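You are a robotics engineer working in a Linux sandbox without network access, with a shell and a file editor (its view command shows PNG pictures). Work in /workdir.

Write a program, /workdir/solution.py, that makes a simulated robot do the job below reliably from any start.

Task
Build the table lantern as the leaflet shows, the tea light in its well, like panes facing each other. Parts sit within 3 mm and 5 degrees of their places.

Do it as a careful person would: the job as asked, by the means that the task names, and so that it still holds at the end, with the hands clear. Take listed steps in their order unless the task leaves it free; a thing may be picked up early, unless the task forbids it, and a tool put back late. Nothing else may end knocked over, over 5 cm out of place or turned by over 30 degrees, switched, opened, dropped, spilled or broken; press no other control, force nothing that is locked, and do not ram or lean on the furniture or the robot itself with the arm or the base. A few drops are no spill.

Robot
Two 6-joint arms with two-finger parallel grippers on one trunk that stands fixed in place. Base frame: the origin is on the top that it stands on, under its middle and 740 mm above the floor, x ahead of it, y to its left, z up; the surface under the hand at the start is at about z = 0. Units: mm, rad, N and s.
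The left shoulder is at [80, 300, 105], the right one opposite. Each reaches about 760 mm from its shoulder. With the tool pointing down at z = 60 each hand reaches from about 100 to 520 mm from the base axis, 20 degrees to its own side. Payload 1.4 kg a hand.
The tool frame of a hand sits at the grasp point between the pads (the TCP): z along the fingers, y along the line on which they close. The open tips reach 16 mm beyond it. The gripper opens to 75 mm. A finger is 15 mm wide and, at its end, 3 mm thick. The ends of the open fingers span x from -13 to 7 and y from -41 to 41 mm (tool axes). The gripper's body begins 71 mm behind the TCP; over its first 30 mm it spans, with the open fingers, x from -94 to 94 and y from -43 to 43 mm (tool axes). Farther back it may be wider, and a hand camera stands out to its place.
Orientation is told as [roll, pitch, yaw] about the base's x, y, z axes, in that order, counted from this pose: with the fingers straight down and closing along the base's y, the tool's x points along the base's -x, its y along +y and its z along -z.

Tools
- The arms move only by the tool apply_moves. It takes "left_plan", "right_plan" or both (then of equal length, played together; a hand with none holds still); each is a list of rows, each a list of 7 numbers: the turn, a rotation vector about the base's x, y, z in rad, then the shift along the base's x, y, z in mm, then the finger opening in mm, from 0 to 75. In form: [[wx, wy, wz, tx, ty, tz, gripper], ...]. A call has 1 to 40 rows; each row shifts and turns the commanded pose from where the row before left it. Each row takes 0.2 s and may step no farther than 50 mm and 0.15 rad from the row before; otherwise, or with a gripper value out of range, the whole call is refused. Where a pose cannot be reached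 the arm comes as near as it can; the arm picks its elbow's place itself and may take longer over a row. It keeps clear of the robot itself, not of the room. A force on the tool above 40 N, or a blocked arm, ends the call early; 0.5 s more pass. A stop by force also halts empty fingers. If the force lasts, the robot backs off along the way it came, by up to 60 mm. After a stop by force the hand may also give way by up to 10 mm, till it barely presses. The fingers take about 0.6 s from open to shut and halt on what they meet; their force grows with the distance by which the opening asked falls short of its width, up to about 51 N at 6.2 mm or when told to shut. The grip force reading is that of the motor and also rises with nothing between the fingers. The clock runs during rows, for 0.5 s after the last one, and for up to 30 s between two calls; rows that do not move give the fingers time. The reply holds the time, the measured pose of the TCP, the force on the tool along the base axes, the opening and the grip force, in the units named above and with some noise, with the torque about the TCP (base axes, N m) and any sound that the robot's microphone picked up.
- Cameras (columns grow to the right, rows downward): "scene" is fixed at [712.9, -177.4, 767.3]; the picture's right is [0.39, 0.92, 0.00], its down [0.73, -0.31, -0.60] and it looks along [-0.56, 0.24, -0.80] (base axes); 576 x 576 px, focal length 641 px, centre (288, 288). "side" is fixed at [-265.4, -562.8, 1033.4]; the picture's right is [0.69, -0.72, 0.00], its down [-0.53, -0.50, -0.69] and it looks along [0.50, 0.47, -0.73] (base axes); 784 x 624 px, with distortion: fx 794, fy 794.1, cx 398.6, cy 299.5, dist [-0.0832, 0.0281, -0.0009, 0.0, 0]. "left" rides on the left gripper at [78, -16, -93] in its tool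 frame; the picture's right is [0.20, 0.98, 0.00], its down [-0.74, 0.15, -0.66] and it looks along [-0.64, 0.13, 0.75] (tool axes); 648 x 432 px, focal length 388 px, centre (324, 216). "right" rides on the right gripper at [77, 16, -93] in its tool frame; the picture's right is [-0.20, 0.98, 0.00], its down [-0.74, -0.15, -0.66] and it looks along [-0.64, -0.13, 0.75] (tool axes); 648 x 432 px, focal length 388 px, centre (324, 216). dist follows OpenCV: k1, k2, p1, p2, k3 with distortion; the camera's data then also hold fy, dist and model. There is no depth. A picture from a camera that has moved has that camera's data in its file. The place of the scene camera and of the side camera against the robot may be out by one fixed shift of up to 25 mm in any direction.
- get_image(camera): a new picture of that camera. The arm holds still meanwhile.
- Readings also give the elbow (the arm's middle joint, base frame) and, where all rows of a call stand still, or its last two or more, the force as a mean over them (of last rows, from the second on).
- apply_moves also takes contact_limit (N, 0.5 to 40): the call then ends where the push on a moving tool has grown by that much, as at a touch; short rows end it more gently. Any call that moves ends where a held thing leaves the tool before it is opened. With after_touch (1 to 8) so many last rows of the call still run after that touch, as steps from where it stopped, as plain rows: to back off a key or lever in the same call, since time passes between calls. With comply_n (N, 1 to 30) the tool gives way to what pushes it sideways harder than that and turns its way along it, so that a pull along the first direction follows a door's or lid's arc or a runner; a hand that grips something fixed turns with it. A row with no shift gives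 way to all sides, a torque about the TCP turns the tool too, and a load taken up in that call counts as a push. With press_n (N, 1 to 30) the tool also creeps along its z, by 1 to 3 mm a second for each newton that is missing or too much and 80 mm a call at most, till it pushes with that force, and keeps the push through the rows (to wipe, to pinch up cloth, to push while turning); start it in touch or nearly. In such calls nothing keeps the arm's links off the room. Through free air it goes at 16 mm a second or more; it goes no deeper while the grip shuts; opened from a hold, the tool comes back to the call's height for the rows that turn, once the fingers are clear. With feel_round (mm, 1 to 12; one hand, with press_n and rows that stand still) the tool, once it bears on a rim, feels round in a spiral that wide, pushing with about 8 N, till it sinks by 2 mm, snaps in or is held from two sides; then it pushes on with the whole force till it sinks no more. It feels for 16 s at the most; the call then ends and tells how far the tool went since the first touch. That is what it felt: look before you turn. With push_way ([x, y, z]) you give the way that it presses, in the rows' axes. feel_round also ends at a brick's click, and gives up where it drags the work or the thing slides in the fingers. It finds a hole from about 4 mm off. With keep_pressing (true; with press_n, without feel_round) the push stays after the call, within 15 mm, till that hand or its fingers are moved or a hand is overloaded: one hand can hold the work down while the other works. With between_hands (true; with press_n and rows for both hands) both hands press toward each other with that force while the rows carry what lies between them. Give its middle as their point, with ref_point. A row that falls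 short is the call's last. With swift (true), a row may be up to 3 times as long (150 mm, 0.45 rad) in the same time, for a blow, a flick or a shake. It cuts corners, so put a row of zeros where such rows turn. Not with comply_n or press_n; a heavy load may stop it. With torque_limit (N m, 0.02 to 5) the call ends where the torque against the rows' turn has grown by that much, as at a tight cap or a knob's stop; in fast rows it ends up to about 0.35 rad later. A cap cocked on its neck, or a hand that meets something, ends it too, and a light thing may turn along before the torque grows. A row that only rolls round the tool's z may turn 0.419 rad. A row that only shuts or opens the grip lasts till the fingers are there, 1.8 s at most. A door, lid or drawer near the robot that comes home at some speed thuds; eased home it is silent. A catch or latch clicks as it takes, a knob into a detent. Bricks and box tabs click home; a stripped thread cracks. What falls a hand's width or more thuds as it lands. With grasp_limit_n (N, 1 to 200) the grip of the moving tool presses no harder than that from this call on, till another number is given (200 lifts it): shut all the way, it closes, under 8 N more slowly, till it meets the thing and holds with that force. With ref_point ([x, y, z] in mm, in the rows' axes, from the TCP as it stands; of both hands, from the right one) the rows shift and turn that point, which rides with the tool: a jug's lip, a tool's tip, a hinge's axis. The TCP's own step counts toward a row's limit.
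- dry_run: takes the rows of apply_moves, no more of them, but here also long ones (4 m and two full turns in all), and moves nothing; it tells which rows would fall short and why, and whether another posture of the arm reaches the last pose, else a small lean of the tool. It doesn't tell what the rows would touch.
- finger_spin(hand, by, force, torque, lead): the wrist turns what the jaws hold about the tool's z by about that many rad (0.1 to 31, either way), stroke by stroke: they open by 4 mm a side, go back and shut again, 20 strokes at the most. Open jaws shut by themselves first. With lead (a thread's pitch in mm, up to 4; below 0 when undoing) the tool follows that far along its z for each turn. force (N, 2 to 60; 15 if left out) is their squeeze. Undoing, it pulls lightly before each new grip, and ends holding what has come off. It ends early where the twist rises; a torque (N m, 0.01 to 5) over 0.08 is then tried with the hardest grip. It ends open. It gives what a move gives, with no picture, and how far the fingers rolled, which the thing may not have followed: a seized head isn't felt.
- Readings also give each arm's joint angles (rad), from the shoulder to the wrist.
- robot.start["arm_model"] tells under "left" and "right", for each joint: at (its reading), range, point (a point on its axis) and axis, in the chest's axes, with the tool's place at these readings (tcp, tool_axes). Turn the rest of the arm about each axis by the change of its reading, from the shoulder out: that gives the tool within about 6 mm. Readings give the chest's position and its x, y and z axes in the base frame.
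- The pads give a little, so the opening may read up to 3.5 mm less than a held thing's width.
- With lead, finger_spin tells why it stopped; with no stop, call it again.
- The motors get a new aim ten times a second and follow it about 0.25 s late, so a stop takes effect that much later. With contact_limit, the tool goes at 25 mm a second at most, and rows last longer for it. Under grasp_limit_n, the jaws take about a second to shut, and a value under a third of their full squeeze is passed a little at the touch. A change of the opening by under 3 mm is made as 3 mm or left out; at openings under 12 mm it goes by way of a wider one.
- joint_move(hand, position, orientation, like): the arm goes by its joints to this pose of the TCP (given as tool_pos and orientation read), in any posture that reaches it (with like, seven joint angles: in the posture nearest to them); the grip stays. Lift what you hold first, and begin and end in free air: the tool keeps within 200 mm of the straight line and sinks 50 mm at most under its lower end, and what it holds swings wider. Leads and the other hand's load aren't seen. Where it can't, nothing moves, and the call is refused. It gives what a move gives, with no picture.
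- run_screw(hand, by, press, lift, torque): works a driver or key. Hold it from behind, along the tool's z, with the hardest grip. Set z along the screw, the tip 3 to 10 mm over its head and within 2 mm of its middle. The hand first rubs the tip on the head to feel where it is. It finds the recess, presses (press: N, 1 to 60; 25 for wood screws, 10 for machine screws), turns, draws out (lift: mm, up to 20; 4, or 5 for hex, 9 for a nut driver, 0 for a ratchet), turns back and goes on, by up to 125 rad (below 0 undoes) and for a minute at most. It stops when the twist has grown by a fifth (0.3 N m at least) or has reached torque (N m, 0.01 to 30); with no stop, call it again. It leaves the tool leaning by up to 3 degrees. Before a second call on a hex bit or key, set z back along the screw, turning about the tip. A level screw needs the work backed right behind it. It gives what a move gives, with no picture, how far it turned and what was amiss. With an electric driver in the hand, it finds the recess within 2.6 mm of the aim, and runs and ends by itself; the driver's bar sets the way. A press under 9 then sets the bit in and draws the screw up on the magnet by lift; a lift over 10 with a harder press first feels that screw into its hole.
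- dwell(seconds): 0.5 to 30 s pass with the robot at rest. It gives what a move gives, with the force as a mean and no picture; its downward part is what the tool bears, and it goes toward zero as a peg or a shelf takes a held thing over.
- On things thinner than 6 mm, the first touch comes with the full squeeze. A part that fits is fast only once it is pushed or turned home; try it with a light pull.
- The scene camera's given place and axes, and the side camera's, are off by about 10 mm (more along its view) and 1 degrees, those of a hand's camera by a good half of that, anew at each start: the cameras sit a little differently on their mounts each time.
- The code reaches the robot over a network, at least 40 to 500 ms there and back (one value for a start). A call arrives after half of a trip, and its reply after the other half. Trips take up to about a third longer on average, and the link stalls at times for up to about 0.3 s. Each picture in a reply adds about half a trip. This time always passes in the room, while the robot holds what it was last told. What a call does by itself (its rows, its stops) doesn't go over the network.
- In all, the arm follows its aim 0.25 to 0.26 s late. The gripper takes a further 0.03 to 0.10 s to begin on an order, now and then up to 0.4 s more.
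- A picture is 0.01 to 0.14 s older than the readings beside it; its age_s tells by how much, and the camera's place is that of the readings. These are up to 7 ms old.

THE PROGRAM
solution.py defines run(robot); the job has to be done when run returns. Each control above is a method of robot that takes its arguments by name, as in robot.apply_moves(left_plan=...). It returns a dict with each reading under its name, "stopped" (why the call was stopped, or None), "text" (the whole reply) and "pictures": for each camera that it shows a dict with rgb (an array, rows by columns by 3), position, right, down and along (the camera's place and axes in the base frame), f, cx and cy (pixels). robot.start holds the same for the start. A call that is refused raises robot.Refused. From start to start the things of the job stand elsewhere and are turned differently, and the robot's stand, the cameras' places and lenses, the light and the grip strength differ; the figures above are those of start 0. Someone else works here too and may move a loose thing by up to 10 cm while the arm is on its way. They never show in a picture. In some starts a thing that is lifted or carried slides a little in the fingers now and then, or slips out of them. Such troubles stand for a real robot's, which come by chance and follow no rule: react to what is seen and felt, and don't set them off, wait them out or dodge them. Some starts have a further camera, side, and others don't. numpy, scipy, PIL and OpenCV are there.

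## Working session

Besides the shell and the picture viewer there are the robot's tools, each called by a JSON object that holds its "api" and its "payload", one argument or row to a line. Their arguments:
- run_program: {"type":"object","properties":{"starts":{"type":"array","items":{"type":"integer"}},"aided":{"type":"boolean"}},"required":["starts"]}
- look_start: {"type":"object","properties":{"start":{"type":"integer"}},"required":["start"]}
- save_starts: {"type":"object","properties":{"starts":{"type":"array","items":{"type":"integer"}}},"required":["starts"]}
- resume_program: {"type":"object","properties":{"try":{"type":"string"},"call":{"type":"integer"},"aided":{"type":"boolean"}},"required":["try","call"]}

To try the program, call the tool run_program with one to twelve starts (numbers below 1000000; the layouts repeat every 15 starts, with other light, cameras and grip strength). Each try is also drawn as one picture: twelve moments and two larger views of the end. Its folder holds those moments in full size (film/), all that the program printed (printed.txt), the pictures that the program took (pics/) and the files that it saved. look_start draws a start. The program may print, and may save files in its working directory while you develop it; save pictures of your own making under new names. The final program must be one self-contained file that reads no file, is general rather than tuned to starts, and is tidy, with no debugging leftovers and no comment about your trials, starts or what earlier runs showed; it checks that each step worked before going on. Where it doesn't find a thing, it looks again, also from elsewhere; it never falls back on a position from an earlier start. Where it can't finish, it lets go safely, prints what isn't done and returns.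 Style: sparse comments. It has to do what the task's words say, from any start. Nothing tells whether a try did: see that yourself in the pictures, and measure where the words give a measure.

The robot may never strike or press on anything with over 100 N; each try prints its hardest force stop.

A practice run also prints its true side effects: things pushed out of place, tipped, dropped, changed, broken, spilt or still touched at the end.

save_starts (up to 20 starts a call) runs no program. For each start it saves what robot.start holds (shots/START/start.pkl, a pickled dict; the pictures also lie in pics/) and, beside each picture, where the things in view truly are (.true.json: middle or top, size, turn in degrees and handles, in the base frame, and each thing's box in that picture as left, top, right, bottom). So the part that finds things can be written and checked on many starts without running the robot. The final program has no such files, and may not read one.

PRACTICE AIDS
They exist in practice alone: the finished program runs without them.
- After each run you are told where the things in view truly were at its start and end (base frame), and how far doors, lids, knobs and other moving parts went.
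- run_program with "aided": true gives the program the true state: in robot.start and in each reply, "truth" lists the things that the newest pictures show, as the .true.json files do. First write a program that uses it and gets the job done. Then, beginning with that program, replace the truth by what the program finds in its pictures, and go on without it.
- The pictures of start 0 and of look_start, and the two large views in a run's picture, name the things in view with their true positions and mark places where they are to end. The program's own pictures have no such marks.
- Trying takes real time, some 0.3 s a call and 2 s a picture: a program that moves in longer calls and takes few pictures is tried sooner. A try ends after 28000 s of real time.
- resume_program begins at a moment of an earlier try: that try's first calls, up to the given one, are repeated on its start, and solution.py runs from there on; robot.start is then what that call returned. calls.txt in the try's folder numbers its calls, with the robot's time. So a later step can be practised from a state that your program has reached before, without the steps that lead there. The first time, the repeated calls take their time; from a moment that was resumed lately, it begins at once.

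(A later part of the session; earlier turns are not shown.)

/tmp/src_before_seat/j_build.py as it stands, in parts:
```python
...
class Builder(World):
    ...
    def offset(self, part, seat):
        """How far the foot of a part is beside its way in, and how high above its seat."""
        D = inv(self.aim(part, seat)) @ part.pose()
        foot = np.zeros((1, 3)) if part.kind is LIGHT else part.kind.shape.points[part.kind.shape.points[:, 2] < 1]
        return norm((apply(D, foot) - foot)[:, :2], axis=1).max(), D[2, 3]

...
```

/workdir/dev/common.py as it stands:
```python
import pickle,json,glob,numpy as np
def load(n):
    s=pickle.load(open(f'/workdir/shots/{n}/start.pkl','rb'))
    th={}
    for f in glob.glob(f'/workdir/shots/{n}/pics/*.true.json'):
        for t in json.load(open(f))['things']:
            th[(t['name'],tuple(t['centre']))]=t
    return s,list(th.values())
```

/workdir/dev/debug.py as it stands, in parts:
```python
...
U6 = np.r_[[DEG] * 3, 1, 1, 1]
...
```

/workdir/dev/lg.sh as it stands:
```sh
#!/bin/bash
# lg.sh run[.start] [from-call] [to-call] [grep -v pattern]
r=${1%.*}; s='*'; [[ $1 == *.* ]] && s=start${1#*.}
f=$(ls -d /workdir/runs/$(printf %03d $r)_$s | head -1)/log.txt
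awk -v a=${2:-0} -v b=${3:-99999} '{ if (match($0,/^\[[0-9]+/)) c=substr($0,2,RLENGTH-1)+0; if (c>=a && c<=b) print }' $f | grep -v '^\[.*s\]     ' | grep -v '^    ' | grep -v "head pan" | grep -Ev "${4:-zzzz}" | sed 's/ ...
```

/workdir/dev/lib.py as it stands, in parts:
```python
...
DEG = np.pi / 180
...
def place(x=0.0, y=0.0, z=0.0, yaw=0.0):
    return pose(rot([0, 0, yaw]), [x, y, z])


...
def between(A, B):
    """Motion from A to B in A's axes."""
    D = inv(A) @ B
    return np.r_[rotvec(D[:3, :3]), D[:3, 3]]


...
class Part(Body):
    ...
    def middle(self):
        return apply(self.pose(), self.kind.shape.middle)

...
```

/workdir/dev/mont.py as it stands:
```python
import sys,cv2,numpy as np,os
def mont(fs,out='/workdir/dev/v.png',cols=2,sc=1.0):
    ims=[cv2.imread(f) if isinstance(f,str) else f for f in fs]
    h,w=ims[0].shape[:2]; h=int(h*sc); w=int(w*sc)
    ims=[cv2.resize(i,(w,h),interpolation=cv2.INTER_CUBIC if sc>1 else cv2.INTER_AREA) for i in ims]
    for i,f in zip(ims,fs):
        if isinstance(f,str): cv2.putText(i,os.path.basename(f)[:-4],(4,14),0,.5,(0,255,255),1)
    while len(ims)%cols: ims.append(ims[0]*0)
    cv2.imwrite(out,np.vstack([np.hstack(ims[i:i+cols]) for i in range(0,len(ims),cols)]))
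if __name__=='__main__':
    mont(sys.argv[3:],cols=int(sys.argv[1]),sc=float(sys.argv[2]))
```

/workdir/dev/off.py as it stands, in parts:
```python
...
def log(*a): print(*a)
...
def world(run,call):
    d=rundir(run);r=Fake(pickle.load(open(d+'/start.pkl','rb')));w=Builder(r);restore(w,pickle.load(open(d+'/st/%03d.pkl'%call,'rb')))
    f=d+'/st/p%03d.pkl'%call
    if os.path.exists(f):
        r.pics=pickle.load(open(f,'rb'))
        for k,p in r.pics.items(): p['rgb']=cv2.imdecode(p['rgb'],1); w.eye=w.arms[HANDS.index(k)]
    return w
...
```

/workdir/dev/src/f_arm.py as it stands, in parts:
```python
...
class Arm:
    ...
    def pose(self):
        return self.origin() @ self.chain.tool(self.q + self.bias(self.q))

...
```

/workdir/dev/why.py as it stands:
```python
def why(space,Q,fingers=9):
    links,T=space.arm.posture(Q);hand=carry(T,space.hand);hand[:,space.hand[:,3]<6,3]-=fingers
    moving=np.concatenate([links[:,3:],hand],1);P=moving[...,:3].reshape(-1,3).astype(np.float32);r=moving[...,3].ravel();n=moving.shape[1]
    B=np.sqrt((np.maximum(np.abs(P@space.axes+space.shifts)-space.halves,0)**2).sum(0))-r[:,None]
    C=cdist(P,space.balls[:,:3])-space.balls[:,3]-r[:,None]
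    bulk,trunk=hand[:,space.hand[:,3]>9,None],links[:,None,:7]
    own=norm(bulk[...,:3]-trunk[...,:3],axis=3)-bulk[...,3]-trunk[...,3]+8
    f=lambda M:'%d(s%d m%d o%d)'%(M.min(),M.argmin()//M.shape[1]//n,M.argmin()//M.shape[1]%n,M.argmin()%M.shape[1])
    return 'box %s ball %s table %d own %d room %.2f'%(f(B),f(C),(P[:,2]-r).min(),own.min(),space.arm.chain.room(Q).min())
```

{"api": "run_program", "payload": {
  "starts": [42,43,44,45,46,47,48,49,50,51,52,53]
}}

```text
start 42: the program ran to its end; ended at 659 s after 514 calls; force stops 0; side effects: none; picture: runs/034_start42/film.png
truly, at the start (base frame, mm): lantern base middle [338.0, 6.0, 10.0], turned -94.0 degrees; grooved post middle [341.0, 211.0, 77.0], turned -54.0 degrees; grooved post middle [378.0, 159.0, 77.0], turned -54.0 degrees; grooved post middle [430.0, 196.0, 77.0], turned -54.0 degrees; grooved post middle [392.0, 248.0, 77.0], turned -54.0 degrees; star pane middle [376.0, -114.0, 64.0], turned 4.0 degrees; heart pane middle [379.0, -159.0, 64.0], turned 4.0 degrees; star pane middle [382.0, -204.0, 64.0], turned 4.0 degrees; heart pane middle [385.0, -249.0, 64.0], turned 4.0 degrees; battery tea light middle [163.0, 11.0, 19.0], turned -89.0 degrees; top frame middle [198.0, 220.0, 8.0], turned -100.0 degrees; lantern roof middle [202.0, -155.0, 28.0], turned -107.0 degrees; pane holder middle [381.0, -182.0, 12.0], turned -86.0 degrees; post holder middle [385.0, 204.0, 11.0], turned -54.0 degrees; leaflet middle [594.0, 48.0, 133.0], turned -92.0 degrees
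truly, at the end (base frame, mm): lantern base middle [338.0, 6.0, 10.0], turned -94.0 degrees; grooved post middle [386.0, -50.0, 75.0], turned -3.0 degrees; grooved post middle [282.0, -43.0, 75.0], turned 176.0 degrees; grooved post middle [290.0, 61.0, 75.0], turned 175.0 degrees; grooved post middle [393.0, 54.0, 75.0], turned -5.0 degrees; star pane middle [286.0, 10.0, 74.0], turned 86.0 degrees; heart pane middle [334.0, -46.0, 74.0], turned -4.0 degrees; star pane middle [390.0, 2.0, 74.0], turned 86.0 degrees; heart pane middle [341.0, 58.0, 74.0], turned -4.0 degrees; battery tea light middle [338.0, 5.0, 34.0], turned -86.0 degrees; top frame middle [338.0, 6.0, 138.0], turned -4.0 degrees; lantern roof middle [337.0, 6.0, 166.0], turned -94.0 degrees; post holder middle [385.0, 204.0, 11.0], turned -54.0 degrees; pane holder middle [381.0, -182.0, 12.0], turned -86.0 degrees
The lantern is built.
rt 1047

start 43: the program ran to its end; ended at 802 s after 542 calls; force stops 0; side effects: none; picture: runs/034_start43/film.png
truly, at the start (base frame, mm): lantern base middle [327.0, 38.0, 10.0], turned -85.0 degrees; grooved post middle [360.0, 227.0, 77.0], turned -87.0 degrees; grooved post middle [363.0, 163.0, 77.0], turned -87.0 degrees; grooved post middle [427.0, 166.0, 77.0], turned -87.0 degrees; grooved post middle [424.0, 230.0, 77.0], turned -87.0 degrees; star pane middle [393.0, -106.0, 64.0], turned -9.0 degrees; heart pane middle [386.0, -150.0, 64.0], turned -9.0 degrees; star pane middle [379.0, -195.0, 64.0], turned -9.0 degrees; heart pane middle [372.0, -239.0, 64.0], turned -9.0 degrees; battery tea light middle [168.0, 39.0, 19.0], turned -94.0 degrees; top frame middle [232.0, 208.0, 8.0], turned -94.0 degrees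; lantern roof middle [173.0, -148.0, 28.0], turned -116.0 degrees; post holder middle [393.0, 197.0, 11.0], turned -87.0 degrees; pane holder middle [382.0, -173.0, 12.0], turned -99.0 degrees; leaflet middle [587.0, 51.0, 133.0], turned -89.0 degrees
truly, at the end (base frame, mm): lantern base middle [327.0, 38.0, 10.0], turned -85.0 degrees; grooved post middle [384.0, -9.0, 75.0], turned -175.0 degrees; grooved post middle [280.0, -18.0, 75.0], turned -175.0 degrees; grooved post middle [271.0, 86.0, 75.0], turned -175.0 degrees; grooved post middle [374.0, 95.0, 75.0], turned -175.0 degrees; star pane middle [275.0, 33.0, 74.0], turned 95.0 degrees; heart pane middle [332.0, -13.0, 74.0], turned 5.0 degrees; star pane middle [380.0, 43.0, 74.0], turned -85.0 degrees; heart pane middle [323.0, 91.0, 74.0], turned 5.0 degrees; battery tea light middle [327.0, 38.0, 34.0], turned -151.0 degrees; top frame middle [327.0, 38.0, 138.0], turned 5.0 degrees; lantern roof middle [327.0, 39.0, 166.0], turned -85.0 degrees; post holder middle [393.0, 197.0, 11.0], turned -87.0 degrees; pane holder middle [382.0, -173.0, 12.0], turned -99.0 degrees
The lantern is built.
rt 1179

start 44: the program ran to its end; ended at 724 s after 565 calls; force stops 0; side effects: none; picture: runs/034_start44/film.png
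truly, at the start (base frame, mm): lantern base middle [366.0, -28.0, 10.0], turned -93.0 degrees; grooved post middle [404.0, 205.0, 77.0], turned -74.0 degrees; grooved post middle [422.0, 144.0, 77.0], turned -74.0 degrees; grooved post middle [484.0, 161.0, 77.0], turned -74.0 degrees; grooved post middle [466.0, 223.0, 77.0], turned -74.0 degrees; star pane middle [442.0, -200.0, 64.0], turned 2.0 degrees; heart pane middle [444.0, -243.0, 64.0], turned 2.0 degrees; star pane middle [445.0, -290.0, 64.0], turned 2.0 degrees; heart pane middle [446.0, -334.0, 64.0], turned 2.0 degrees; battery tea light middle [192.0, -77.0, 19.0], turned -72.0 degrees; top frame middle [232.0, 155.0, 8.0], turned -116.0 degrees; lantern roof middle [209.0, -215.0, 28.0], turned -109.0 degrees; pane holder middle [444.0, -267.0, 12.0], turned -88.0 degrees; post holder middle [444.0, 183.0, 11.0], turned -74.0 degrees; leaflet middle [654.0, -43.0, 133.0], turned -90.0 degrees
truly, at the end (base frame, mm): lantern base middle [366.0, -28.0, 10.0], turned -93.0 degrees; grooved post middle [415.0, -83.0, 75.0], turned -95.0 degrees; grooved post middle [421.0, 21.0, 75.0], turned -93.0 degrees; grooved post middle [317.0, 27.0, 75.0], turned 177.0 degrees; grooved post middle [311.0, -77.0, 75.0], turned 177.0 degrees; star pane middle [314.0, -24.0, 74.0], turned 87.0 degrees; heart pane middle [368.0, 24.0, 74.0], turned -3.0 degrees; star pane middle [418.0, -30.0, 74.0], turned 87.0 degrees; heart pane middle [362.0, -79.0, 74.0], turned -3.0 degrees; battery tea light middle [366.0, -28.0, 34.0], turned -99.0 degrees; top frame middle [366.0, -28.0, 138.0], turned -93.0 degrees; lantern roof middle [366.0, -28.0, 166.0], turned -4.0 degrees; pane holder middle [444.0, -267.0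, 12.0], turned -88.0 degrees; post holder middle [444.0, 183.0, 11.0], turned -74.0 degrees
Setback: something isn't where it was.
The lantern is built.
rt 1162

start 45: the program ran to its end; ended at 730 s after 585 calls; force stops 0; side effects: none; picture: runs/034_start45/film.png
truly, at the start (base frame, mm): lantern base middle [350.0, -18.0, 10.0], turned -121.0 degrees; grooved post middle [365.0, 222.0, 77.0], turned -77.0 degrees; grooved post middle [379.0, 159.0, 77.0], turned -77.0 degrees; grooved post middle [441.0, 173.0, 77.0], turned -77.0 degrees; grooved post middle [427.0, 236.0, 77.0], turned -77.0 degrees; star pane middle [404.0, -169.0, 64.0], turned -11.0 degrees; heart pane middle [395.0, -213.0, 64.0], turned -11.0 degrees; star pane middle [386.0, -257.0, 64.0], turned -11.0 degrees; heart pane middle [378.0, -302.0, 64.0], turned -11.0 degrees; battery tea light middle [211.0, -5.0, 19.0], turned -97.0 degrees; top frame middle [232.0, 208.0, 8.0], turned -104.0 degrees; lantern roof middle [202.0, -226.0, 28.0], turned -89.0 degrees; post holder middle [403.0, 198.0, 11.0], turned -77.0 degrees; pane holder middle [391.0, -235.0, 12.0], turned -101.0 degrees; leaflet middle [591.0, 22.0, 133.0], turned -89.0 degrees
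truly, at the end (base frame, mm): lantern base middle [350.0, -18.0, 10.0], turned -121.0 degrees; grooved post middle [368.0, -89.0, 75.0], turned -121.0 degrees; grooved post middle [422.0, 0.0, 75.0], turned -119.0 degrees; grooved post middle [332.0, 54.0, 75.0], turned -121.0 degrees; grooved post middle [279.0, -35.0, 75.0], turned -121.0 degrees; star pane middle [306.0, 10.0, 74.0], turned 58.0 degrees; heart pane middle [323.0, -62.0, 74.0], turned -31.0 degrees; star pane middle [395.0, -44.0, 74.0], turned 59.0 degrees; heart pane middle [377.0, 26.0, 74.0], turned 149.0 degrees; battery tea light middle [351.0, -17.0, 34.0], turned -165.0 degrees; top frame middle [350.0, -18.0, 138.0], turned -31.0 degrees; lantern roof middle [350.0, -17.0, 166.0], turned -31.0 degrees; pane holder middle [391.0, -235.0, 12.0], turned -101.0 degrees; post holder middle [403.0, 198.0, 11.0], turned -77.0 degrees
Setback: the top frame hangs by its edge.
The lantern is built.
rt 1166

start 46: the program ran to its end; ended at 1000 s after 689 calls; force stops 0; side effects: none; picture: runs/034_start46/film.png
truly, at the start (base frame, mm): lantern base middle [319.0, 12.0, 10.0], turned -120.0 degrees; grooved post middle [368.0, 243.0, 77.0], turned -96.0 degrees; grooved post middle [362.0, 180.0, 77.0], turned -96.0 degrees; grooved post middle [425.0, 173.0, 77.0], turned -96.0 degrees; grooved post middle [432.0, 237.0, 77.0], turned -96.0 degrees; star pane middle [408.0, -182.0, 64.0], turned 0.0 degrees; heart pane middle [408.0, -227.0, 64.0], turned 0.0 degrees; star pane middle [408.0, -272.0, 64.0], turned 0.0 degrees; heart pane middle [408.0, -318.0, 64.0], turned 0.0 degrees; battery tea light middle [177.0, -3.0, 19.0], turned -111.0 degrees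; top frame middle [105.0, 122.0, 8.0], turned -95.0 degrees; lantern roof middle [128.0, -120.0, 28.0], turned -83.0 degrees; pane holder middle [408.0, -250.0, 12.0], turned -90.0 degrees; post holder middle [397.0, 208.0, 11.0], turned -96.0 degrees; leaflet middle [605.0, 2.0, 133.0], turned -92.0 degrees
truly, at the end (base frame, mm): lantern base middle [319.0, 12.0, 10.0], turned -120.0 degrees; grooved post middle [337.0, -60.0, 75.0], turned -120.0 degrees; grooved post middle [390.0, 31.0, 75.0], turned -120.0 degrees; grooved post middle [300.0, 83.0, 75.0], turned -121.0 degrees; grooved post middle [247.0, -7.0, 75.0], turned -120.0 degrees; star pane middle [292.0, -33.0, 74.0], turned 150.0 degrees; heart pane middle [273.0, 38.0, 74.0], turned 60.0 degrees; star pane middle [344.0, 57.0, 74.0], turned 150.0 degrees; heart pane middle [363.0, -15.0, 74.0], turned 60.0 degrees; battery tea light middle [319.0, 11.0, 34.0], turned -166.0 degrees; top frame middle [318.0, 12.0, 138.0], turned -120.0 degrees; lantern roof middle [318.0, 13.0, 166.0], turned -30.0 degrees; pane holder middle [407.0, -250.0, 12.0], turned -90.0 degrees; post holder middle [397.0, 208.0, 11.0], turned -96.0 degrees
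Setback: something isn't where it was.
Setback: the top frame can't be seated as it is held.
Setback: something isn't where it was.
Setback: the left arm stopped: stopped in row 8 (left hand): the held thing left the tool; the commanded pose is now the measured one.
Setback: the roof hangs by its edge.
The lantern is built.
rt 1455

start 47: the program ran to its end; ended at 791 s after 568 calls; force stops 0; side effects: none; picture: runs/034_start47/film.png
truly, at the start (base frame, mm): lantern base middle [332.0, 10.0, 10.0], turned -68.0 degrees; grooved post middle [364.0, 260.0, 77.0], turned -88.0 degrees; grooved post middle [366.0, 196.0, 77.0], turned -88.0 degrees; grooved post middle [430.0, 198.0, 77.0], turned -88.0 degrees; grooved post middle [428.0, 262.0, 77.0], turned -88.0 degrees; star pane middle [413.0, -167.0, 64.0], turned -9.0 degrees; heart pane middle [406.0, -211.0, 64.0], turned -9.0 degrees; star pane middle [398.0, -256.0, 64.0], turned -9.0 degrees; heart pane middle [391.0, -300.0, 64.0], turned -9.0 degrees; battery tea light middle [199.0, -18.0, 19.0], turned -90.0 degrees; top frame middle [106.0, 122.0, 8.0], turned -96.0 degrees; lantern roof middle [188.0, -180.0, 28.0], turned -60.0 degrees; post holder middle [397.0, 229.0, 11.0], turned -88.0 degrees; pane holder middle [402.0, -234.0, 12.0], turned -99.0 degrees; leaflet middle [607.0, -17.0, 133.0], turned -93.0 degrees
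truly, at the end (base frame, mm): lantern base middle [332.0, 10.0, 10.0], turned -68.0 degrees; grooved post middle [399.0, -19.0, 75.0], turned -159.0 degrees; grooved post middle [303.0, -58.0, 75.0], turned -158.0 degrees; grooved post middle [264.0, 39.0, 75.0], turned -158.0 degrees; grooved post middle [361.0, 77.0, 75.0], turned -160.0 degrees; star pane middle [284.0, -10.0, 74.0], turned 112.0 degrees; heart pane middle [351.0, -39.0, 74.0], turned 22.0 degrees; star pane middle [380.0, 28.0, 74.0], turned 112.0 degrees; heart pane middle [311.0, 58.0, 74.0], turned 22.0 degrees; battery tea light middle [332.0, 9.0, 34.0], turned -57.0 degrees; top frame middle [332.0, 10.0, 138.0], turned -158.0 degrees; lantern roof middle [331.0, 10.0, 166.0], turned -68.0 degrees; pane holder middle [402.0, -234.0, 12.0], turned -99.0 degrees; post holder middle [397.0, 229.0, 11.0], turned -88.0 degrees
The lantern is built.
rt 1223

start 48: the program ran to its end; ended at 848 s after 532 calls; force stops 0; side effects: none; picture: runs/034_start48/film.png
truly, at the start (base frame, mm): lantern base middle [329.0, 26.0, 10.0], turned -87.0 degrees; grooved post middle [356.0, 239.0, 77.0], turned -82.0 degrees; grooved post middle [365.0, 175.0, 77.0], turned -82.0 degrees; grooved post middle [428.0, 184.0, 77.0], turned -82.0 degrees; grooved post middle [419.0, 248.0, 77.0], turned -82.0 degrees; star pane middle [391.0, -113.0, 64.0], turned -1.0 degrees; heart pane middle [390.0, -158.0, 64.0], turned -1.0 degrees; star pane middle [389.0, -203.0, 64.0], turned -1.0 degrees; heart pane middle [388.0, -248.0, 64.0], turned -1.0 degrees; battery tea light middle [161.0, 7.0, 19.0], turned -81.0 degrees; top frame middle [158.0, 144.0, 8.0], turned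 -99.0 degrees; lantern roof middle [103.0, -115.0, 28.0], turned -98.0 degrees; pane holder middle [390.0, -180.0, 12.0], turned -91.0 degrees; post holder middle [392.0, 212.0, 11.0], turned -82.0 degrees; leaflet middle [610.0, 102.0, 133.0], turned -92.0 degrees
truly, at the end (base frame, mm): lantern base middle [329.0, 26.0, 10.0], turned -87.0 degrees; grooved post middle [384.0, -24.0, 75.0], turned -177.0 degrees; grooved post middle [280.0, -29.0, 75.0], turned -177.0 degrees; grooved post middle [274.0, 75.0, 75.0], turned -177.0 degrees; grooved post middle [378.0, 80.0, 75.0], turned -177.0 degrees; star pane middle [331.0, -26.0, 74.0], turned 3.0 degrees; heart pane middle [277.0, 23.0, 74.0], turned 93.0 degrees; star pane middle [326.0, 78.0, 74.0], turned 3.0 degrees; heart pane middle [381.0, 29.0, 74.0], turned 93.0 degrees; battery tea light middle [329.0, 26.0, 34.0], turned -169.0 degrees; top frame middle [329.0, 25.0, 138.0], turned -177.0 degrees; lantern roof middle [329.0, 26.0, 166.0], turned 3.0 degrees; post holder middle [392.0, 212.0, 11.0], turned -82.0 degrees; pane holder middle [390.0, -180.0, 12.0], turned -91.0 degrees; leaflet middle [610.0, 102.0, 133.0], turned -92.0 degrees
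The lantern is built.
rt 1253

start 49: the program ran to its end; ended at 1619 s after 582 calls; force stops 0; side effects: none; picture: runs/034_start49/film.png
truly, at the start (base frame, mm): lantern base middle [380.0, -17.0, 10.0], turned -88.0 degrees; grooved post middle [415.0, 210.0, 77.0], turned -84.0 degrees; grooved post middle [421.0, 146.0, 77.0], turned -84.0 degrees; grooved post middle [485.0, 152.0, 77.0], turned -84.0 degrees; grooved post middle [478.0, 216.0, 77.0], turned -84.0 degrees; star pane middle [456.0, -130.0, 64.0], turned -2.0 degrees; heart pane middle [455.0, -175.0, 64.0], turned -2.0 degrees; star pane middle [453.0, -220.0, 64.0], turned -2.0 degrees; heart pane middle [452.0, -265.0, 64.0], turned -2.0 degrees; battery tea light middle [267.0, -127.0, 19.0], turned -99.0 degrees; top frame middle [273.0, 209.0, 8.0], turned -91.0 degrees; lantern roof middle [145.0, -134.0, 28.0], turned -125.0 degrees; pane holder middle [454.0, -198.0, 12.0], turned -92.0 degrees; post holder middle [450.0, 181.0, 11.0], turned -84.0 degrees; leaflet middle [640.0, 115.0, 133.0], turned -91.0 degrees
truly, at the end (base frame, mm): lantern base middle [380.0, -17.0, 10.0], turned -88.0 degrees; grooved post middle [415.0, 210.0, 77.0], turned -84.0 degrees; grooved post middle [421.0, 146.0, 77.0], turned -84.0 degrees; grooved post middle [485.0, 152.0, 77.0], turned -84.0 degrees; grooved post middle [478.0, 216.0, 77.0], turned -84.0 degrees; star pane middle [456.0, -130.0, 64.0], turned -2.0 degrees; heart pane middle [455.0, -175.0, 64.0], turned -2.0 degrees; star pane middle [453.0, -220.0, 64.0], turned -2.0 degrees; heart pane middle [452.0, -265.0, 64.0], turned -2.0 degrees; battery tea light middle [267.0, -127.0,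 19.0], turned -165.0 degrees; top frame middle [273.0, 209.0, 8.0], turned -91.0 degrees; lantern roof middle [145.0, -134.0, 28.0], turned -125.0 degrees; pane holder middle [454.0, -198.0, 12.0], turned -92.0 degrees; post holder middle [450.0, 181.0, 11.0], turned -84.0 degrees
Setback: something isn't where it was.
Setback: something isn't where it was.
Setback: something isn't where it was.
Setback: something isn't where it was.
Setback: something isn't where it was.
Setback: no hold takes the tea light to its seat.
Setback: something isn't where it was.
Setback: can't find the tea light.
Setback: can't find the tea light.
Setback: can't find the tea light.
<run_path>.Failed: can't find the tea light
Not in place: tea light, post, post, post, post, star pane, star pane, heart pane, heart pane, top frame, roof
rt 1692

start 50: the program ran to its end; ended at 803 s after 569 calls; force stops 0; side effects: none; picture: runs/034_start50/film.png
truly, at the start (base frame, mm): lantern base middle [306.0, -4.0, 10.0], turned -73.0 degrees; grooved post middle [334.0, 226.0, 77.0], turned -84.0 degrees; grooved post middle [341.0, 162.0, 77.0], turned -84.0 degrees; grooved post middle [405.0, 169.0, 77.0], turned -84.0 degrees; grooved post middle [398.0, 233.0, 77.0], turned -84.0 degrees; star pane middle [385.0, -159.0, 64.0], turned 0.0 degrees; heart pane middle [384.0, -204.0, 64.0], turned 0.0 degrees; star pane middle [384.0, -245.0, 64.0], turned 0.0 degrees; heart pane middle [384.0, -294.0, 64.0], turned 1.0 degrees; battery tea light middle [241.0, -133.0, 19.0], turned -125.0 degrees; top frame middle [187.0, 173.0, 8.0], turned -91.0 degrees; lantern roof middle [125.0, -138.0, 28.0], turned -97.0 degrees; pane holder middle [384.0, -227.0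, 12.0], turned -90.0 degrees; post holder middle [370.0, 197.0, 11.0], turned -84.0 degrees; leaflet middle [582.0, -13.0, 133.0], turned -87.0 degrees
truly, at the end (base frame, mm): lantern base middle [306.0, -4.0, 10.0], turned -73.0 degrees; grooved post middle [371.0, -39.0, 75.0], turned -163.0 degrees; grooved post middle [272.0, -69.0, 75.0], turned -163.0 degrees; grooved post middle [241.0, 30.0, 75.0], turned -163.0 degrees; grooved post middle [341.0, 61.0, 75.0], turned -163.0 degrees; star pane middle [257.0, -20.0, 74.0], turned 107.0 degrees; heart pane middle [322.0, -54.0, 74.0], turned 17.0 degrees; star pane middle [356.0, 11.0, 74.0], turned 107.0 degrees; heart pane middle [291.0, 45.0, 74.0], turned 17.0 degrees; battery tea light middle [307.0, -5.0, 34.0], turned -159.0 degrees; top frame middle [306.0, -4.0, 138.0], turned -73.0 degrees; lantern roof middle [305.0, -5.0, 166.0], turned -163.0 degrees; pane holder middle [384.0, -227.0, 12.0], turned -90.0 degrees; post holder middle [369.0, 198.0, 11.0], turned -84.0 degrees
Setback: something isn't where it was.
Setback: the roof can't be seated as it is held.
Setback: the right arm can't reach that far.
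The lantern is built.
rt 1227

start 51: the program ran to its end; ended at 850 s after 504 calls; force stops 0; side effects: none; picture: runs/034_start51/film.png
truly, at the start (base frame, mm): lantern base middle [314.0, -5.0, 10.0], turned -99.0 degrees; grooved post middle [384.0, 247.0, 77.0], turned -80.0 degrees; grooved post middle [395.0, 184.0, 77.0], turned -80.0 degrees; grooved post middle [458.0, 196.0, 77.0], turned -80.0 degrees; grooved post middle [447.0, 259.0, 77.0], turned -80.0 degrees; star pane middle [407.0, -147.0, 64.0], turned 1.0 degrees; heart pane middle [408.0, -191.0, 64.0], turned 1.0 degrees; star pane middle [408.0, -238.0, 64.0], turned 1.0 degrees; heart pane middle [409.0, -282.0, 64.0], turned 1.0 degrees; battery tea light middle [157.0, 48.0, 19.0], turned -89.0 degrees; top frame middle [244.0, 182.0, 8.0], turned -110.0 degrees; lantern roof middle [198.0, -206.0, 28.0], turned -70.0 degrees; pane holder middle [408.0, -212.0, 12.0], turned -89.0 degrees; post holder middle [421.0, 221.0, 11.0], turned -80.0 degrees; leaflet middle [590.0, -95.0, 133.0], turned -92.0 degrees
truly, at the end (base frame, mm): lantern base middle [314.0, -5.0, 10.0], turned -99.0 degrees; grooved post middle [357.0, -65.0, 75.0], turned -100.0 degrees; grooved post middle [374.0, 38.0, 75.0], turned -100.0 degrees; grooved post middle [272.0, 55.0, 75.0], turned 170.0 degrees; grooved post middle [255.0, -48.0, 75.0], turned 171.0 degrees; star pane middle [306.0, -56.0, 74.0], turned -9.0 degrees; heart pane middle [264.0, 4.0, 74.0], turned 81.0 degrees; star pane middle [323.0, 46.0, 74.0], turned -9.0 degrees; heart pane middle [366.0, -13.0, 74.0], turned 80.0 degrees; battery tea light middle [314.0, -4.0, 34.0], turned -138.0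 degrees; top frame middle [314.0, -5.0, 138.0], turned -10.0 degrees; lantern roof middle [314.0, -5.0, 166.0], turned -9.0 degrees; post holder middle [421.0, 221.0, 11.0], turned -80.0 degrees; pane holder middle [408.0, -212.0, 12.0], turned -89.0 degrees; leaflet middle [590.0, -95.0, 133.0], turned -92.0 degrees
The lantern is built.
rt 1240

start 52: the program ran to its end; ended at 714 s after 555 calls; force stops 0; side effects: none; picture: runs/034_start52/film.png
truly, at the start (base frame, mm): lantern base middle [351.0, 23.0, 10.0], turned -70.0 degrees; grooved post middle [349.0, 261.0, 77.0], turned -86.0 degrees; grooved post middle [353.0, 197.0, 77.0], turned -86.0 degrees; grooved post middle [417.0, 202.0, 77.0], turned -86.0 degrees; grooved post middle [412.0, 266.0, 77.0], turned -86.0 degrees; star pane middle [387.0, -143.0, 64.0], turned 4.0 degrees; heart pane middle [389.0, -187.0, 64.0], turned 5.0 degrees; star pane middle [392.0, -232.0, 64.0], turned 4.0 degrees; heart pane middle [396.0, -281.0, 64.0], turned 4.0 degrees; battery tea light middle [210.0, -96.0, 19.0], turned -86.0 degrees; top frame middle [212.0, 224.0, 8.0], turned -103.0 degrees; lantern roof middle [210.0, -202.0, 28.0], turned -83.0 degrees; pane holder middle [391.0, -210.0, 12.0], turned -86.0 degrees; post holder middle [383.0, 231.0, 11.0], turned -86.0 degrees; leaflet middle [600.0, 74.0, 133.0], turned -93.0 degrees
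truly, at the end (base frame, mm): lantern base middle [351.0, 23.0, 10.0], turned -70.0 degrees; grooved post middle [418.0, -8.0, 75.0], turned -160.0 degrees; grooved post middle [320.0, -43.0, 75.0], turned -160.0 degrees; grooved post middle [284.0, 55.0, 75.0], turned -160.0 degrees; grooved post middle [383.0, 90.0, 75.0], turned -160.0 degrees; star pane middle [368.0, -25.0, 74.0], turned 20.0 degrees; star pane middle [333.0, 72.0, 74.0], turned 20.0 degrees; heart pane middle [401.0, 41.0, 74.0], turned 110.0 degrees; battery tea light middle [352.0, 23.0, 34.0], turned -1.0 degrees; top frame middle [351.0, 23.0, 138.0], turned -70.0 degrees; lantern roof middle [351.0, 24.0, 166.0], turned -70.0 degrees; post holder middle [383.0, 231.0, 11.0], turned -86.0 degrees; pane holder middle [389.0, -211.0, 12.0], turned -87.0 degrees; leaflet middle [600.0, 74.0, 133.0], turned -93.0 degrees
The lantern is built.
rt 1099

start 53: the program ran to its end; ended at 677 s after 537 calls; force stops 0; side effects: none; picture: runs/034_start53/film.png
truly, at the start (base frame, mm): lantern base middle [356.0, -6.0, 10.0], turned -102.0 degrees; grooved post middle [350.0, 223.0, 77.0], turned -98.0 degrees; grooved post middle [341.0, 159.0, 77.0], turned -98.0 degrees; grooved post middle [404.0, 150.0, 77.0], turned -98.0 degrees; grooved post middle [413.0, 214.0, 77.0], turned -98.0 degrees; star pane middle [369.0, -149.0, 64.0], turned -2.0 degrees; heart pane middle [367.0, -194.0, 64.0], turned -2.0 degrees; star pane middle [365.0, -239.0, 64.0], turned -2.0 degrees; heart pane middle [363.0, -284.0, 64.0], turned -2.0 degrees; battery tea light middle [176.0, -10.0, 19.0], turned -68.0 degrees; top frame middle [141.0, 132.0, 8.0], turned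 -113.0 degrees; lantern roof middle [157.0, -147.0, 28.0], turned -92.0 degrees; pane holder middle [366.0, -216.0, 12.0], turned -92.0 degrees; post holder middle [377.0, 186.0, 11.0], turned -98.0 degrees; leaflet middle [582.0, 29.0, 133.0], turned -83.0 degrees
truly, at the end (base frame, mm): lantern base middle [356.0, -6.0, 10.0], turned -102.0 degrees; grooved post middle [396.0, -67.0, 75.0], turned -102.0 degrees; grooved post middle [418.0, 35.0, 75.0], turned -103.0 degrees; grooved post middle [316.0, 56.0, 75.0], turned -102.0 degrees; grooved post middle [294.0, -46.0, 75.0], turned 168.0 degrees; star pane middle [305.0, 5.0, 74.0], turned 78.0 degrees; heart pane middle [345.0, -56.0, 74.0], turned -12.0 degrees; star pane middle [407.0, -16.0, 74.0], turned 78.0 degrees; heart pane middle [366.0, 46.0, 74.0], turned -12.0 degrees; battery tea light middle [356.0, -6.0, 34.0], turned -115.0 degrees; top frame middle [356.0, -6.0, 138.0], turned 168.0 degrees; lantern roof middle [355.0, -5.0, 166.0], turned 168.0 degrees; pane holder middle [366.0, -216.0, 12.0], turned -92.0 degrees; post holder middle [377.0, 187.0, 11.0], turned -98.0 degrees
Setback: something isn't where it was.
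The lantern is built.
rt 1076
```

```bash
cd /workdir/dev; W=240 N=26 ./lg.sh 34.49 0 70 'glide|travel|fingers|RECOVER'; ls ../runs/034_start49/ov | head -20 | xargs
```

```text
[8 16s] look left top fr 0.97/72; base 0.85/52; post h 0.91/23; tea li 0.92/12; !roof 0.04/17; !pane h 0.45/22; !star p 0.02/11; !star p 0.00/10; !star p 0.42/7; !star p 0.10/33 LOST: roof pane holder
[10 22s] look left top fr 0.73/19; base 0.89/58 chi59 [0.3 -0.9 -0.1 -1.5 -6.8 4.5]; post h 0.92/11; tea li 0.92/18; post 0.74/64; post 0.81/27; !pane h 0.00/6; !star p 0.02/55; !star p 0.13/17 LOST: roof pane holder
[12 27s] look left top fr 0.93/69; base 0.90/61 chi40 [0.1 -0.2 0 -0.9 3 2.5]; post h 0.78/7; tea li 0.93/19; post 0.81/21; roof 0.84/27 chi42 [-0.3 -0.2 -0.2 4.2 4.6 -5.6]; !star p 0.00/21; !star p 0.04/9; !star p 0.29/13 LOST: pane holder
[14 33s] look left top fr 0.94/32; roof 0.91/46; base 0.92/44; tea li 0.91/21; pane h 0.95/15 
[19 45s] look right pane h 0.59/33; tea li 0.78/22; !base 0.11/28; !star p 0.02/28; !star p 0.15/29; !star p 0.24/30; !star p 0.33/38 LOST: base star pane star pane star pane
[21 51s] look right top fr 0.92/35; base 0.92/71; post h 0.83/18; pane h 0.87/17; tea li 0.70/26; post 0.72/21; post 0.82/51; post 0.80/50; !star p 0.06/15 LOST: star pane star pane star pane
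[23 54s] look right top fr 0.88/55; roof 0.89/42; base 0.92/36; post h 0.76/19; pane h 0.95/9; tea li 0.88/23; post 0.74/31; post 0.78/36; post 0.75/39; post 0.72/37 LOST: star pane star pane star pane
[25 62s] look right top fr 0.95/64 LOST: star pane star pane star pane
[28 74s] look right star p 0.64/21; !pane h 0.54/33; !star p 0.00/20; !star p 0.52/17 LOST: star pane star pane
[31 84s] look left pane h 0.95/33; star p 0.93/19; star p 0.91/14; star p 0.85/15; !base 0.10/13; !star p 0.01/19 LOST: star pane
[34 92s] look right pane h 0.57/35; star p 0.59/21; star p 0.67/19; !star p 0.00/21; !star p 0.03/21 LOST: star pane star pane
[37 102s] look left base 0.94/33; pane h 0.92/42; star p 0.93/21; star p 0.70/26; star p 0.92/20; star p 0.84/17 
[40 111s] look right pane h 0.66/44; !star p 0.03/47; !star p 0.07/30; !star p 0.05/20; !star p 0.02/24 LOST: star pane star pane star pane star pane
[43 120s] look left base 0.95/27; pane h 0.96/39; star p 0.86/40; star p 0.90/19; tea li 0.77/27 LOST: star pane star pane
[46 129s] look right pane h 0.55/49; !base 0.19/39; !star p 0.02/24; !star p 0.04/27; !star p 0.04/51; !star p 0.10/23 LOST: base star pane star pane star pane star pane
[49 138s] look left base 0.94/28; pane h 0.97/41; tea li 0.76/20; star p 0.85/43; star p 0.90/21; star p 0.70/18 LOST: star pane
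[52 146s] look right pane h 0.65/43; !star p 0.02/37; !star p 0.17/25; !star p 0.09/22; !star p 0.01/20 LOST: star pane star pane star pane star pane
[55 156s] look left base 0.95/44; pane h 0.96/39; tea li 0.77/15; star p 0.92/33; star p 0.70/25; star p 0.93/19; star p 0.70/17 
[55 156s] CHOOSE tea light right pad [0 -0 13] lean 10 seat [0 0 16] rt 0.2
[59 166s] look right pane h 0.59/44; !base 0.08/16; !heart 0.01/27; !star p 0.07/26; !heart 0.14/9; !star p 0.13/26 LOST: base heart pane star pane star pane
[61 169s] look right roof 0.94/24; tea li 0.84/37; !base 0.07/27; !pane h 0.54/25; !heart 0.00/9; !star p 0.07/14 LOST: base heart pane star pane star pane
[61 169s] FAILED in fill something isn't where it was
[65 177s] look right top fr 0.97/12; base 0.90/74; post h 0.84/22; pane h 0.58/24; tea li 0.79/27; post 0.82/24; post 0.84/32; post 0.79/51; post 0.74/45; !heart 0.00/9; !star p 0.09/14 LOST: heart pane star pane star pane
[68 186s] look left base 0.94/76; pane h 0.92/24; heart 0.87/22; star p 0.83/30; !top fr 0.48/20; !post h 0.36/10 LOST: heart pane star pane
008.jpg 010.jpg 012.jpg 014.jpg 019.jpg 021.jpg 023.jpg 025.jpg 028.jpg 031.jpg 034.jpg 037.jpg 040.jpg 043.jpg 046.jpg 049.jpg 052.jpg 055.jpg 059.jpg 061.jpg
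```

```bash
cd /workdir/dev && python3 mont.py 3 0.45 ../runs/034_start49/ov/{008,014,019,021,025,040}.jpg; tail -2 ../runs/034_start49/log.txt | cut -c1-300; cat > /tmp/b.py <<'E'
exec(open('/workdir/dev/off.py').read())
for c in (19,21,23,40):
    w=world('34.49',c)
    for a in w.arms: print(c,a.side,'cam',between(a.mount,a.camera.offset.value)/U6,'zero',a.joints.value[:6]/DEG,'stand',between(place(*a.chain.foot), a.stand.pose()) / U6)
E
python3 /tmp/b.py
```

```text
[582 1619s]     left [[0.21, 0.6, -0.03, 4.38, 1.1, 1.38], [0.06, -0.11, 0.02, 0.1, -0.31, -0.05], [0.0, 0.38, 0.61, 2.03, 0.0, 0.0], [0.16, 0.02, 0.04, 0.02, 0.09, 0.01]] [  0.49  -1.25   0.28  -7.58 -61.44  -4.93]
[582 1619s]     right [[-0.06, 0.51, -0.05, -2.96, -1.3, -2.46], [-0.07, -0.08, -0.06, -0.08, -0.18, -0.03], [0.0, 0.3, 0.36, 0.84, 0.0, 0.0], [0.16, 0.02, 0.01, 0.01, 0.06, 0.07]] [ -0.22  -1.01  -0.08 -36.64 -33.38  -0.85]
19 left cam [-0.07  0.02 -0.54 -3.02  1.09 -5.82] zero [0.03 0.76 0.72 3.5  0.96 1.15] stand [  0.57  -1.04   0.04 -10.46 -60.25  -1.57]
19 right cam [ 0.07  0.36 -0.23 -0.95 -5.13 -0.31] zero [ 0.  0.  0.  0. -0. -0.] stand [ 0.  0.  0. -0.  0. -0.]
21 left cam [-0.07  0.02 -0.54 -3.02  1.09 -5.82] zero [0.19 0.73 0.68 3.56 0.95 1.12] stand [  0.58  -1.     0.25 -11.31 -61.34  -1.76]
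21 right cam [ 0.08  0.38 -0.23 -1.02 -5.13 -0.31] zero [-0.08 -0.86 -0.01 -0.27  0.86 -2.56] stand [  0.71  -1.34  -0.11 -24.11 -15.63  -4.61]
23 left cam [-0.07  0.02 -0.54 -3.02  1.09 -5.83] zero [0.31 0.7  0.63 3.62 0.93 1.05] stand [  0.58  -0.98   0.4  -12.62 -61.66  -2.24]
23 right cam [ 0.06  0.4  -0.24 -1.04 -5.16 -0.31] zero [-0.18 -0.5  -0.16 -1.14 -0.67 -2.27] stand [ -0.25  -1.33  -0.24 -29.45 -25.3   -4.43]
40 left cam [-0.07  0.01 -0.54 -3.    1.1  -5.84] zero [0.22 0.75 0.63 3.65 0.96 0.95] stand [  0.59  -1.12   0.28 -12.18 -60.69  -2.66]
40 right cam [ 0.07  0.35 -0.23 -0.94 -5.17 -0.28] zero [ 0.08  0.26 -0.46 -2.3  -1.05 -2.16] stand [ -0.43  -1.02   0.09 -36.15 -33.21  -0.77]
```

View /workdir/dev/v.png

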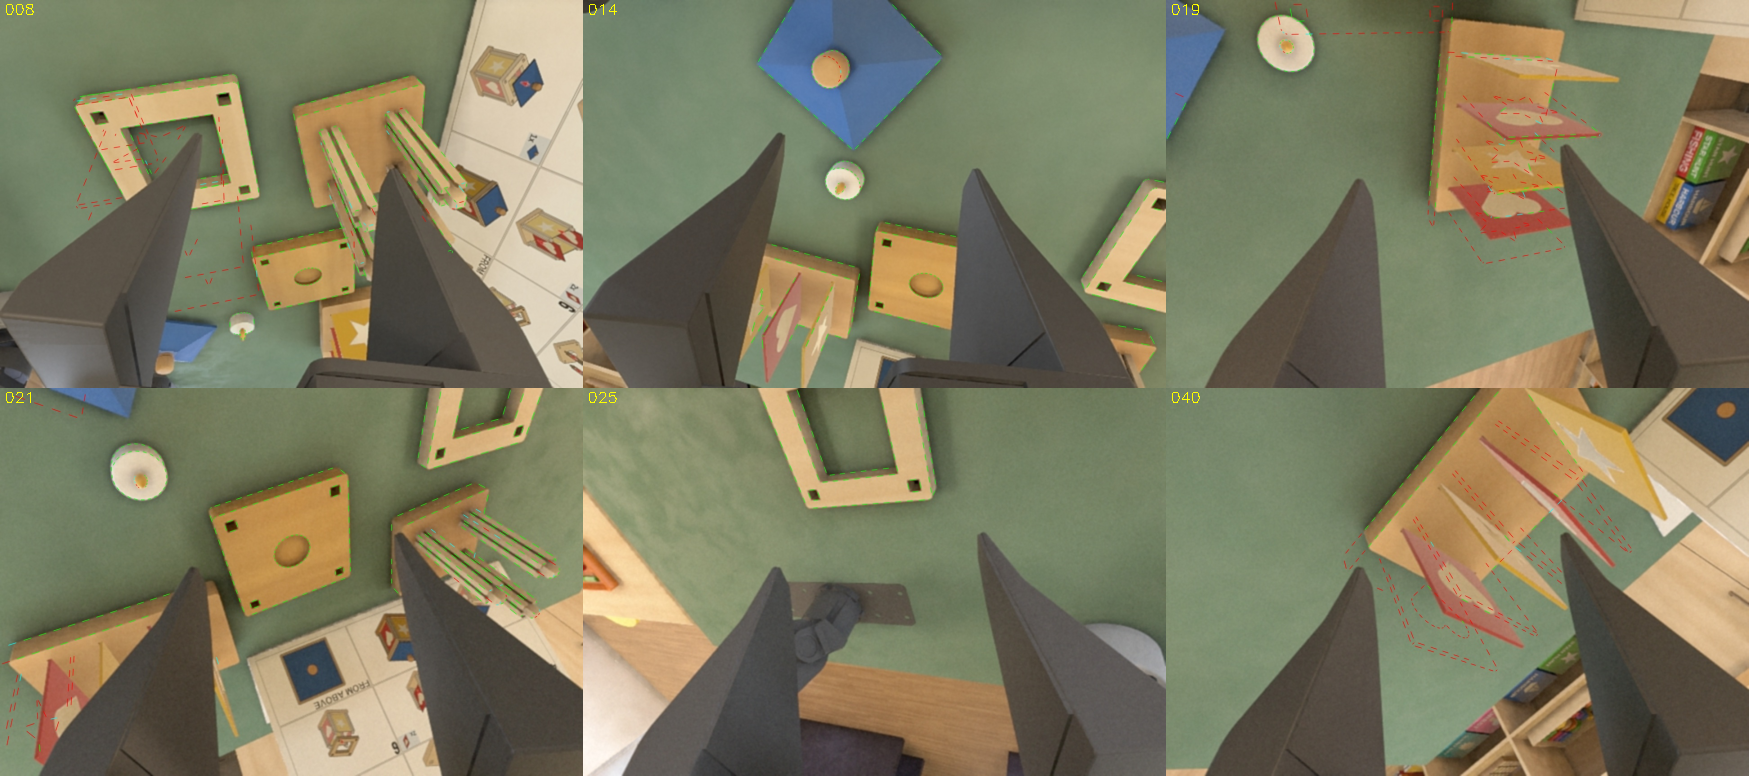

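```bash
cd /workdir/dev && cat > /tmp/b.py <<'E'
exec(open('/workdir/dev/off.py').read())
for c in (8,10,12,14,19):
    w=world('34.49',c)
    for a in w.arms[:1]: print(c,a.side,'zero',a.joints.value[:6]/DEG,'stand',between(place(*a.chain.foot), a.stand.pose()) / U6, [p.middle().round().tolist() for p in w.parts[:6] if not p.lost])
for d in sorted(glob.glob('/workdir/runs/03[34]_start*')+glob.glob('/workdir/runs/027_start*')):
    L=open(d+'/log.txt').read().splitlines()[-2:]
    print(d[-11:],*[' '.join(l.split(']] ')[-1].split()) for l in L])
E
python3 /tmp/b.py | cut -c1-220
```

```text
8 left zero [-0. -0. -0. -0. -0.  0.] stand [ 0. -0. -0.  0.  0.  0.] []
10 left zero [ 0.    0.27  0.19  2.8  -0.44 -3.39] stand [ 0.01  0.38  0.01  1.56 -0.14  0.29] [[269.0, 208.0, 8.0], [395.0, -11.0, 9.0], [449.0, 193.0, 10.0], [291.0, -127.0, 18.0]]
12 left zero [-0.87  0.93  0.39  3.59  0.97  0.74] stand [  0.47  -0.85  -1.13  -5.28 -58.32  -0.61] [[249.0, 140.0, 8.0], [345.0, -91.0, 9.0], [422.0, 107.0, 10.0], [230.0, -196.0, 18.0]]
14 left zero [0.01 0.77 0.41 3.6  1.15 1.31] stand [  0.67  -0.85   0.01 -10.6  -59.69  -1.86] [[244.0, 145.0, 8.0], [114.0, -199.0, 28.0], [350.0, -83.0, 9.0], [420.0, 117.0, 10.0], [236.0, -191.0, 18.0]]
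19 left zero [0.03 0.76 0.72 3.5  0.96 1.15] stand [  0.57  -1.04   0.04 -10.46 -60.25  -1.57] [[243.0, 146.0, 8.0], [114.0, -197.0, 28.0], [350.0, -81.0, 9.0], [419.0, 118.0, 10.0], [422.0, -262.0, 11.0], [236.0, -190.0
027_start21 [-0.03 -1.49 -0.56 6.33 -1.61 -1.71] [ 0.05 -0.94 -0.19 6.99 -0.06 -1.05]
027_start22 [-0.16 -0.73 -0.75 -2.04 -2.19 -0.33] [ -0. -0.33 -0.84 -24.52 1.01 0.81]
027_start23 [-0.18 -0.9 -0.37 1.83 1.65 -0.37] [-0.32 -0.9 0.02 15.22 6.01 -3.46]
027_start24 [ 0.06 -0.63 0.25 -1.27 0.77 -0.66] [ 0.02 -0.55 0.09 9.18 0.01 -2.25]
027_start25 [-0.1 -1.13 0.1 -5.21 -0.48 -4.41] [-0.18 -0.89 0.24 -7.44 1.53 -1.25]
027_start26 [ 0.05 -1.27 -0.44 9.96 -2.28 -4.24] [-0.09 -0.55 -0.18 7.17 -5.67 -3.22]
027_start27 [ 0.03 -0.86 0.02 3.25 -3.42 -3.05] [-0.19 -1.26 -0.39 0.83 -8.38 -1.03]
027_start28 [ 0.14 -0.71 -0.1 -2.09 3.03 -2.27] [ 0.08 -0.92 0.26 -6.83 7.64 -0.97]
027_start29 [-0.01 -0.95 -0.03 -4.07 2.28 -2.87] [ -0.06 -1.15 -0.02 -12.67 1.36 -3.03]
027_start30 [ 0.27 -0.98 -0.01 0.1 -1.46 -2.14] [ 0.09 -0.82 -0.38 -3.42 -1.86 -1.86]
027_start31 [ 0.03 -1.27 -0. 6.36 -1.68 -3.7 ] [-0.02 -1.05 0.01 -8.33 -6.2 -0.37]
027_start35 [ -0.06 -1.28 0.31 -11.75 -2.56 1.67] [-0.09 -0.84 0.27 25.67 0.53 -2.86]
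033_start31 [ 0.01 -0.84 0.28 0.11 -5.8 -4.55] [ -0.13 -0.66 0.25 -9.13 -10.01 -0.04]
033_start32 [ 0.18 -0.34 -0.46 6.28 2.55 -2.05] [-0.02 -0.29 -0.58 3.48 2.98 -1.39]
033_start33 [ 0.01 -0.3 0.07 -4.8 0.33 -2.92] [ 0.16 -0.08 0.43 -17.64 1.05 0.91]
033_start34 [ 0.58 -0.96 0.06 -0.48 -9.73 -5.1 ] [ -0.13 -0.72 -0.34 -35.53 -10.06 0.48]
033_start35 [-0.08 -0.84 0.2 3.37 -1.97 1.47] [-0.01 -0.47 0.14 38.95 0.99 -2.8 ]
033_start36 [ 0.01 -1.1 -0.38 3.73 -0.83 -0.26] [ 0.02 -0.48 -0.01 8.3 0.38 -0.83]
033_start37 [-0.17 -0.28 -0.04 5.77 0. -0.01] [ 0.03 0.03 -0.21 -4.04 3.41 0.89]
033_start38 [-0.18 -0.56 -0.24 3.26 -0.79 0.52] [-0.26 -0.53 0.04 18.26 4.39 -3.5 ]
033_start39 [ 0.06 -0.33 0.41 10.24 6.11 -0.39] [ 0.06 -0.21 0.21 23.62 5.18 -2.16]
033_start40 [-0. -0.73 0.27 -5.3 -3.44 -4.27] [-0.08 -0.61 0.35 -5.03 -1.06 -1.78]
033_start41 [-0.01 -0.96 -0.16 -3.51 1.68 -2.98] [-0.07 -0.22 0.02 -2.21 -2.02 -2.22]
033_start42 [ -0.01 -0.44 0.38 14.77 -15.91 -1.52] [ -0.19 -0.77 0.05 20.07 -21.16 -0.53]
034_start42 [ 0.08 -0.3 -0.02 2.9 -4.07 -3.21] [-0.21 -0.76 -0.41 0.76 -9.24 0.01]
034_start43 [ 0.13 -0.26 -0.14 1.08 -7.11 -2.88] [ 0.17 -0.42 0.23 -3.69 -1.62 -1.77]
034_start44 [ -0.06 -0.59 -0.05 15.14 -10.13 -2.8 ] [ 0.01 -0.91 -0.08 6.43 -10.71 -1.67]
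034_start45 [ 0.14 -0.64 0.23 4.25 -3.89 -1.82] [ 0.08 -0.5 -0.15 6.17 -3.87 -1.71]
034_start46 [-0.13 -0.8 -0.17 0.25 -5.62 -3.45] [ -0.15 -0.57 -0.16 -16.46 -10.02 0.39]
034_start47 [ 0.17 -0.29 0.05 2.92 -1.35 -2.61] [-0.1 -0.24 -0.01 10.24 -0.51 -1.73]
034_start48 [-0.15 -0.39 -0.03 -0.77 -5.89 -3.31] [ 0.22 -0.18 0.3 -15.33 -4.93 0.76]
034_start49 [ 0.49 -1.25 0.28 -7.58 -61.44 -4.93] [ -0.22 -1.01 -0.08 -36.64 -33.38 -0.85]
034_start50 [ -0.12 -0.88 -0.24 -14.78 0.68 1.63] [-0.11 -0.37 -0.34 11.15 3.66 -2.7 ]
034_start51 [-0.07 -1.09 -0.26 -7.27 -1.34 -0.14] [-0.08 -0.32 0.13 -1.49 -0.62 0.34]
034_start52 [-0.1 -0.23 0.44 -4.83 -3.1 0.22] [-0. 0.13 0.29 -5.67 -0.49 1.39]
034_start53 [-0.12 -0.39 0.1 -2.46 1.02 0.85] [-0.25 -0.61 0.43 19.41 5.85 -2.51]
```

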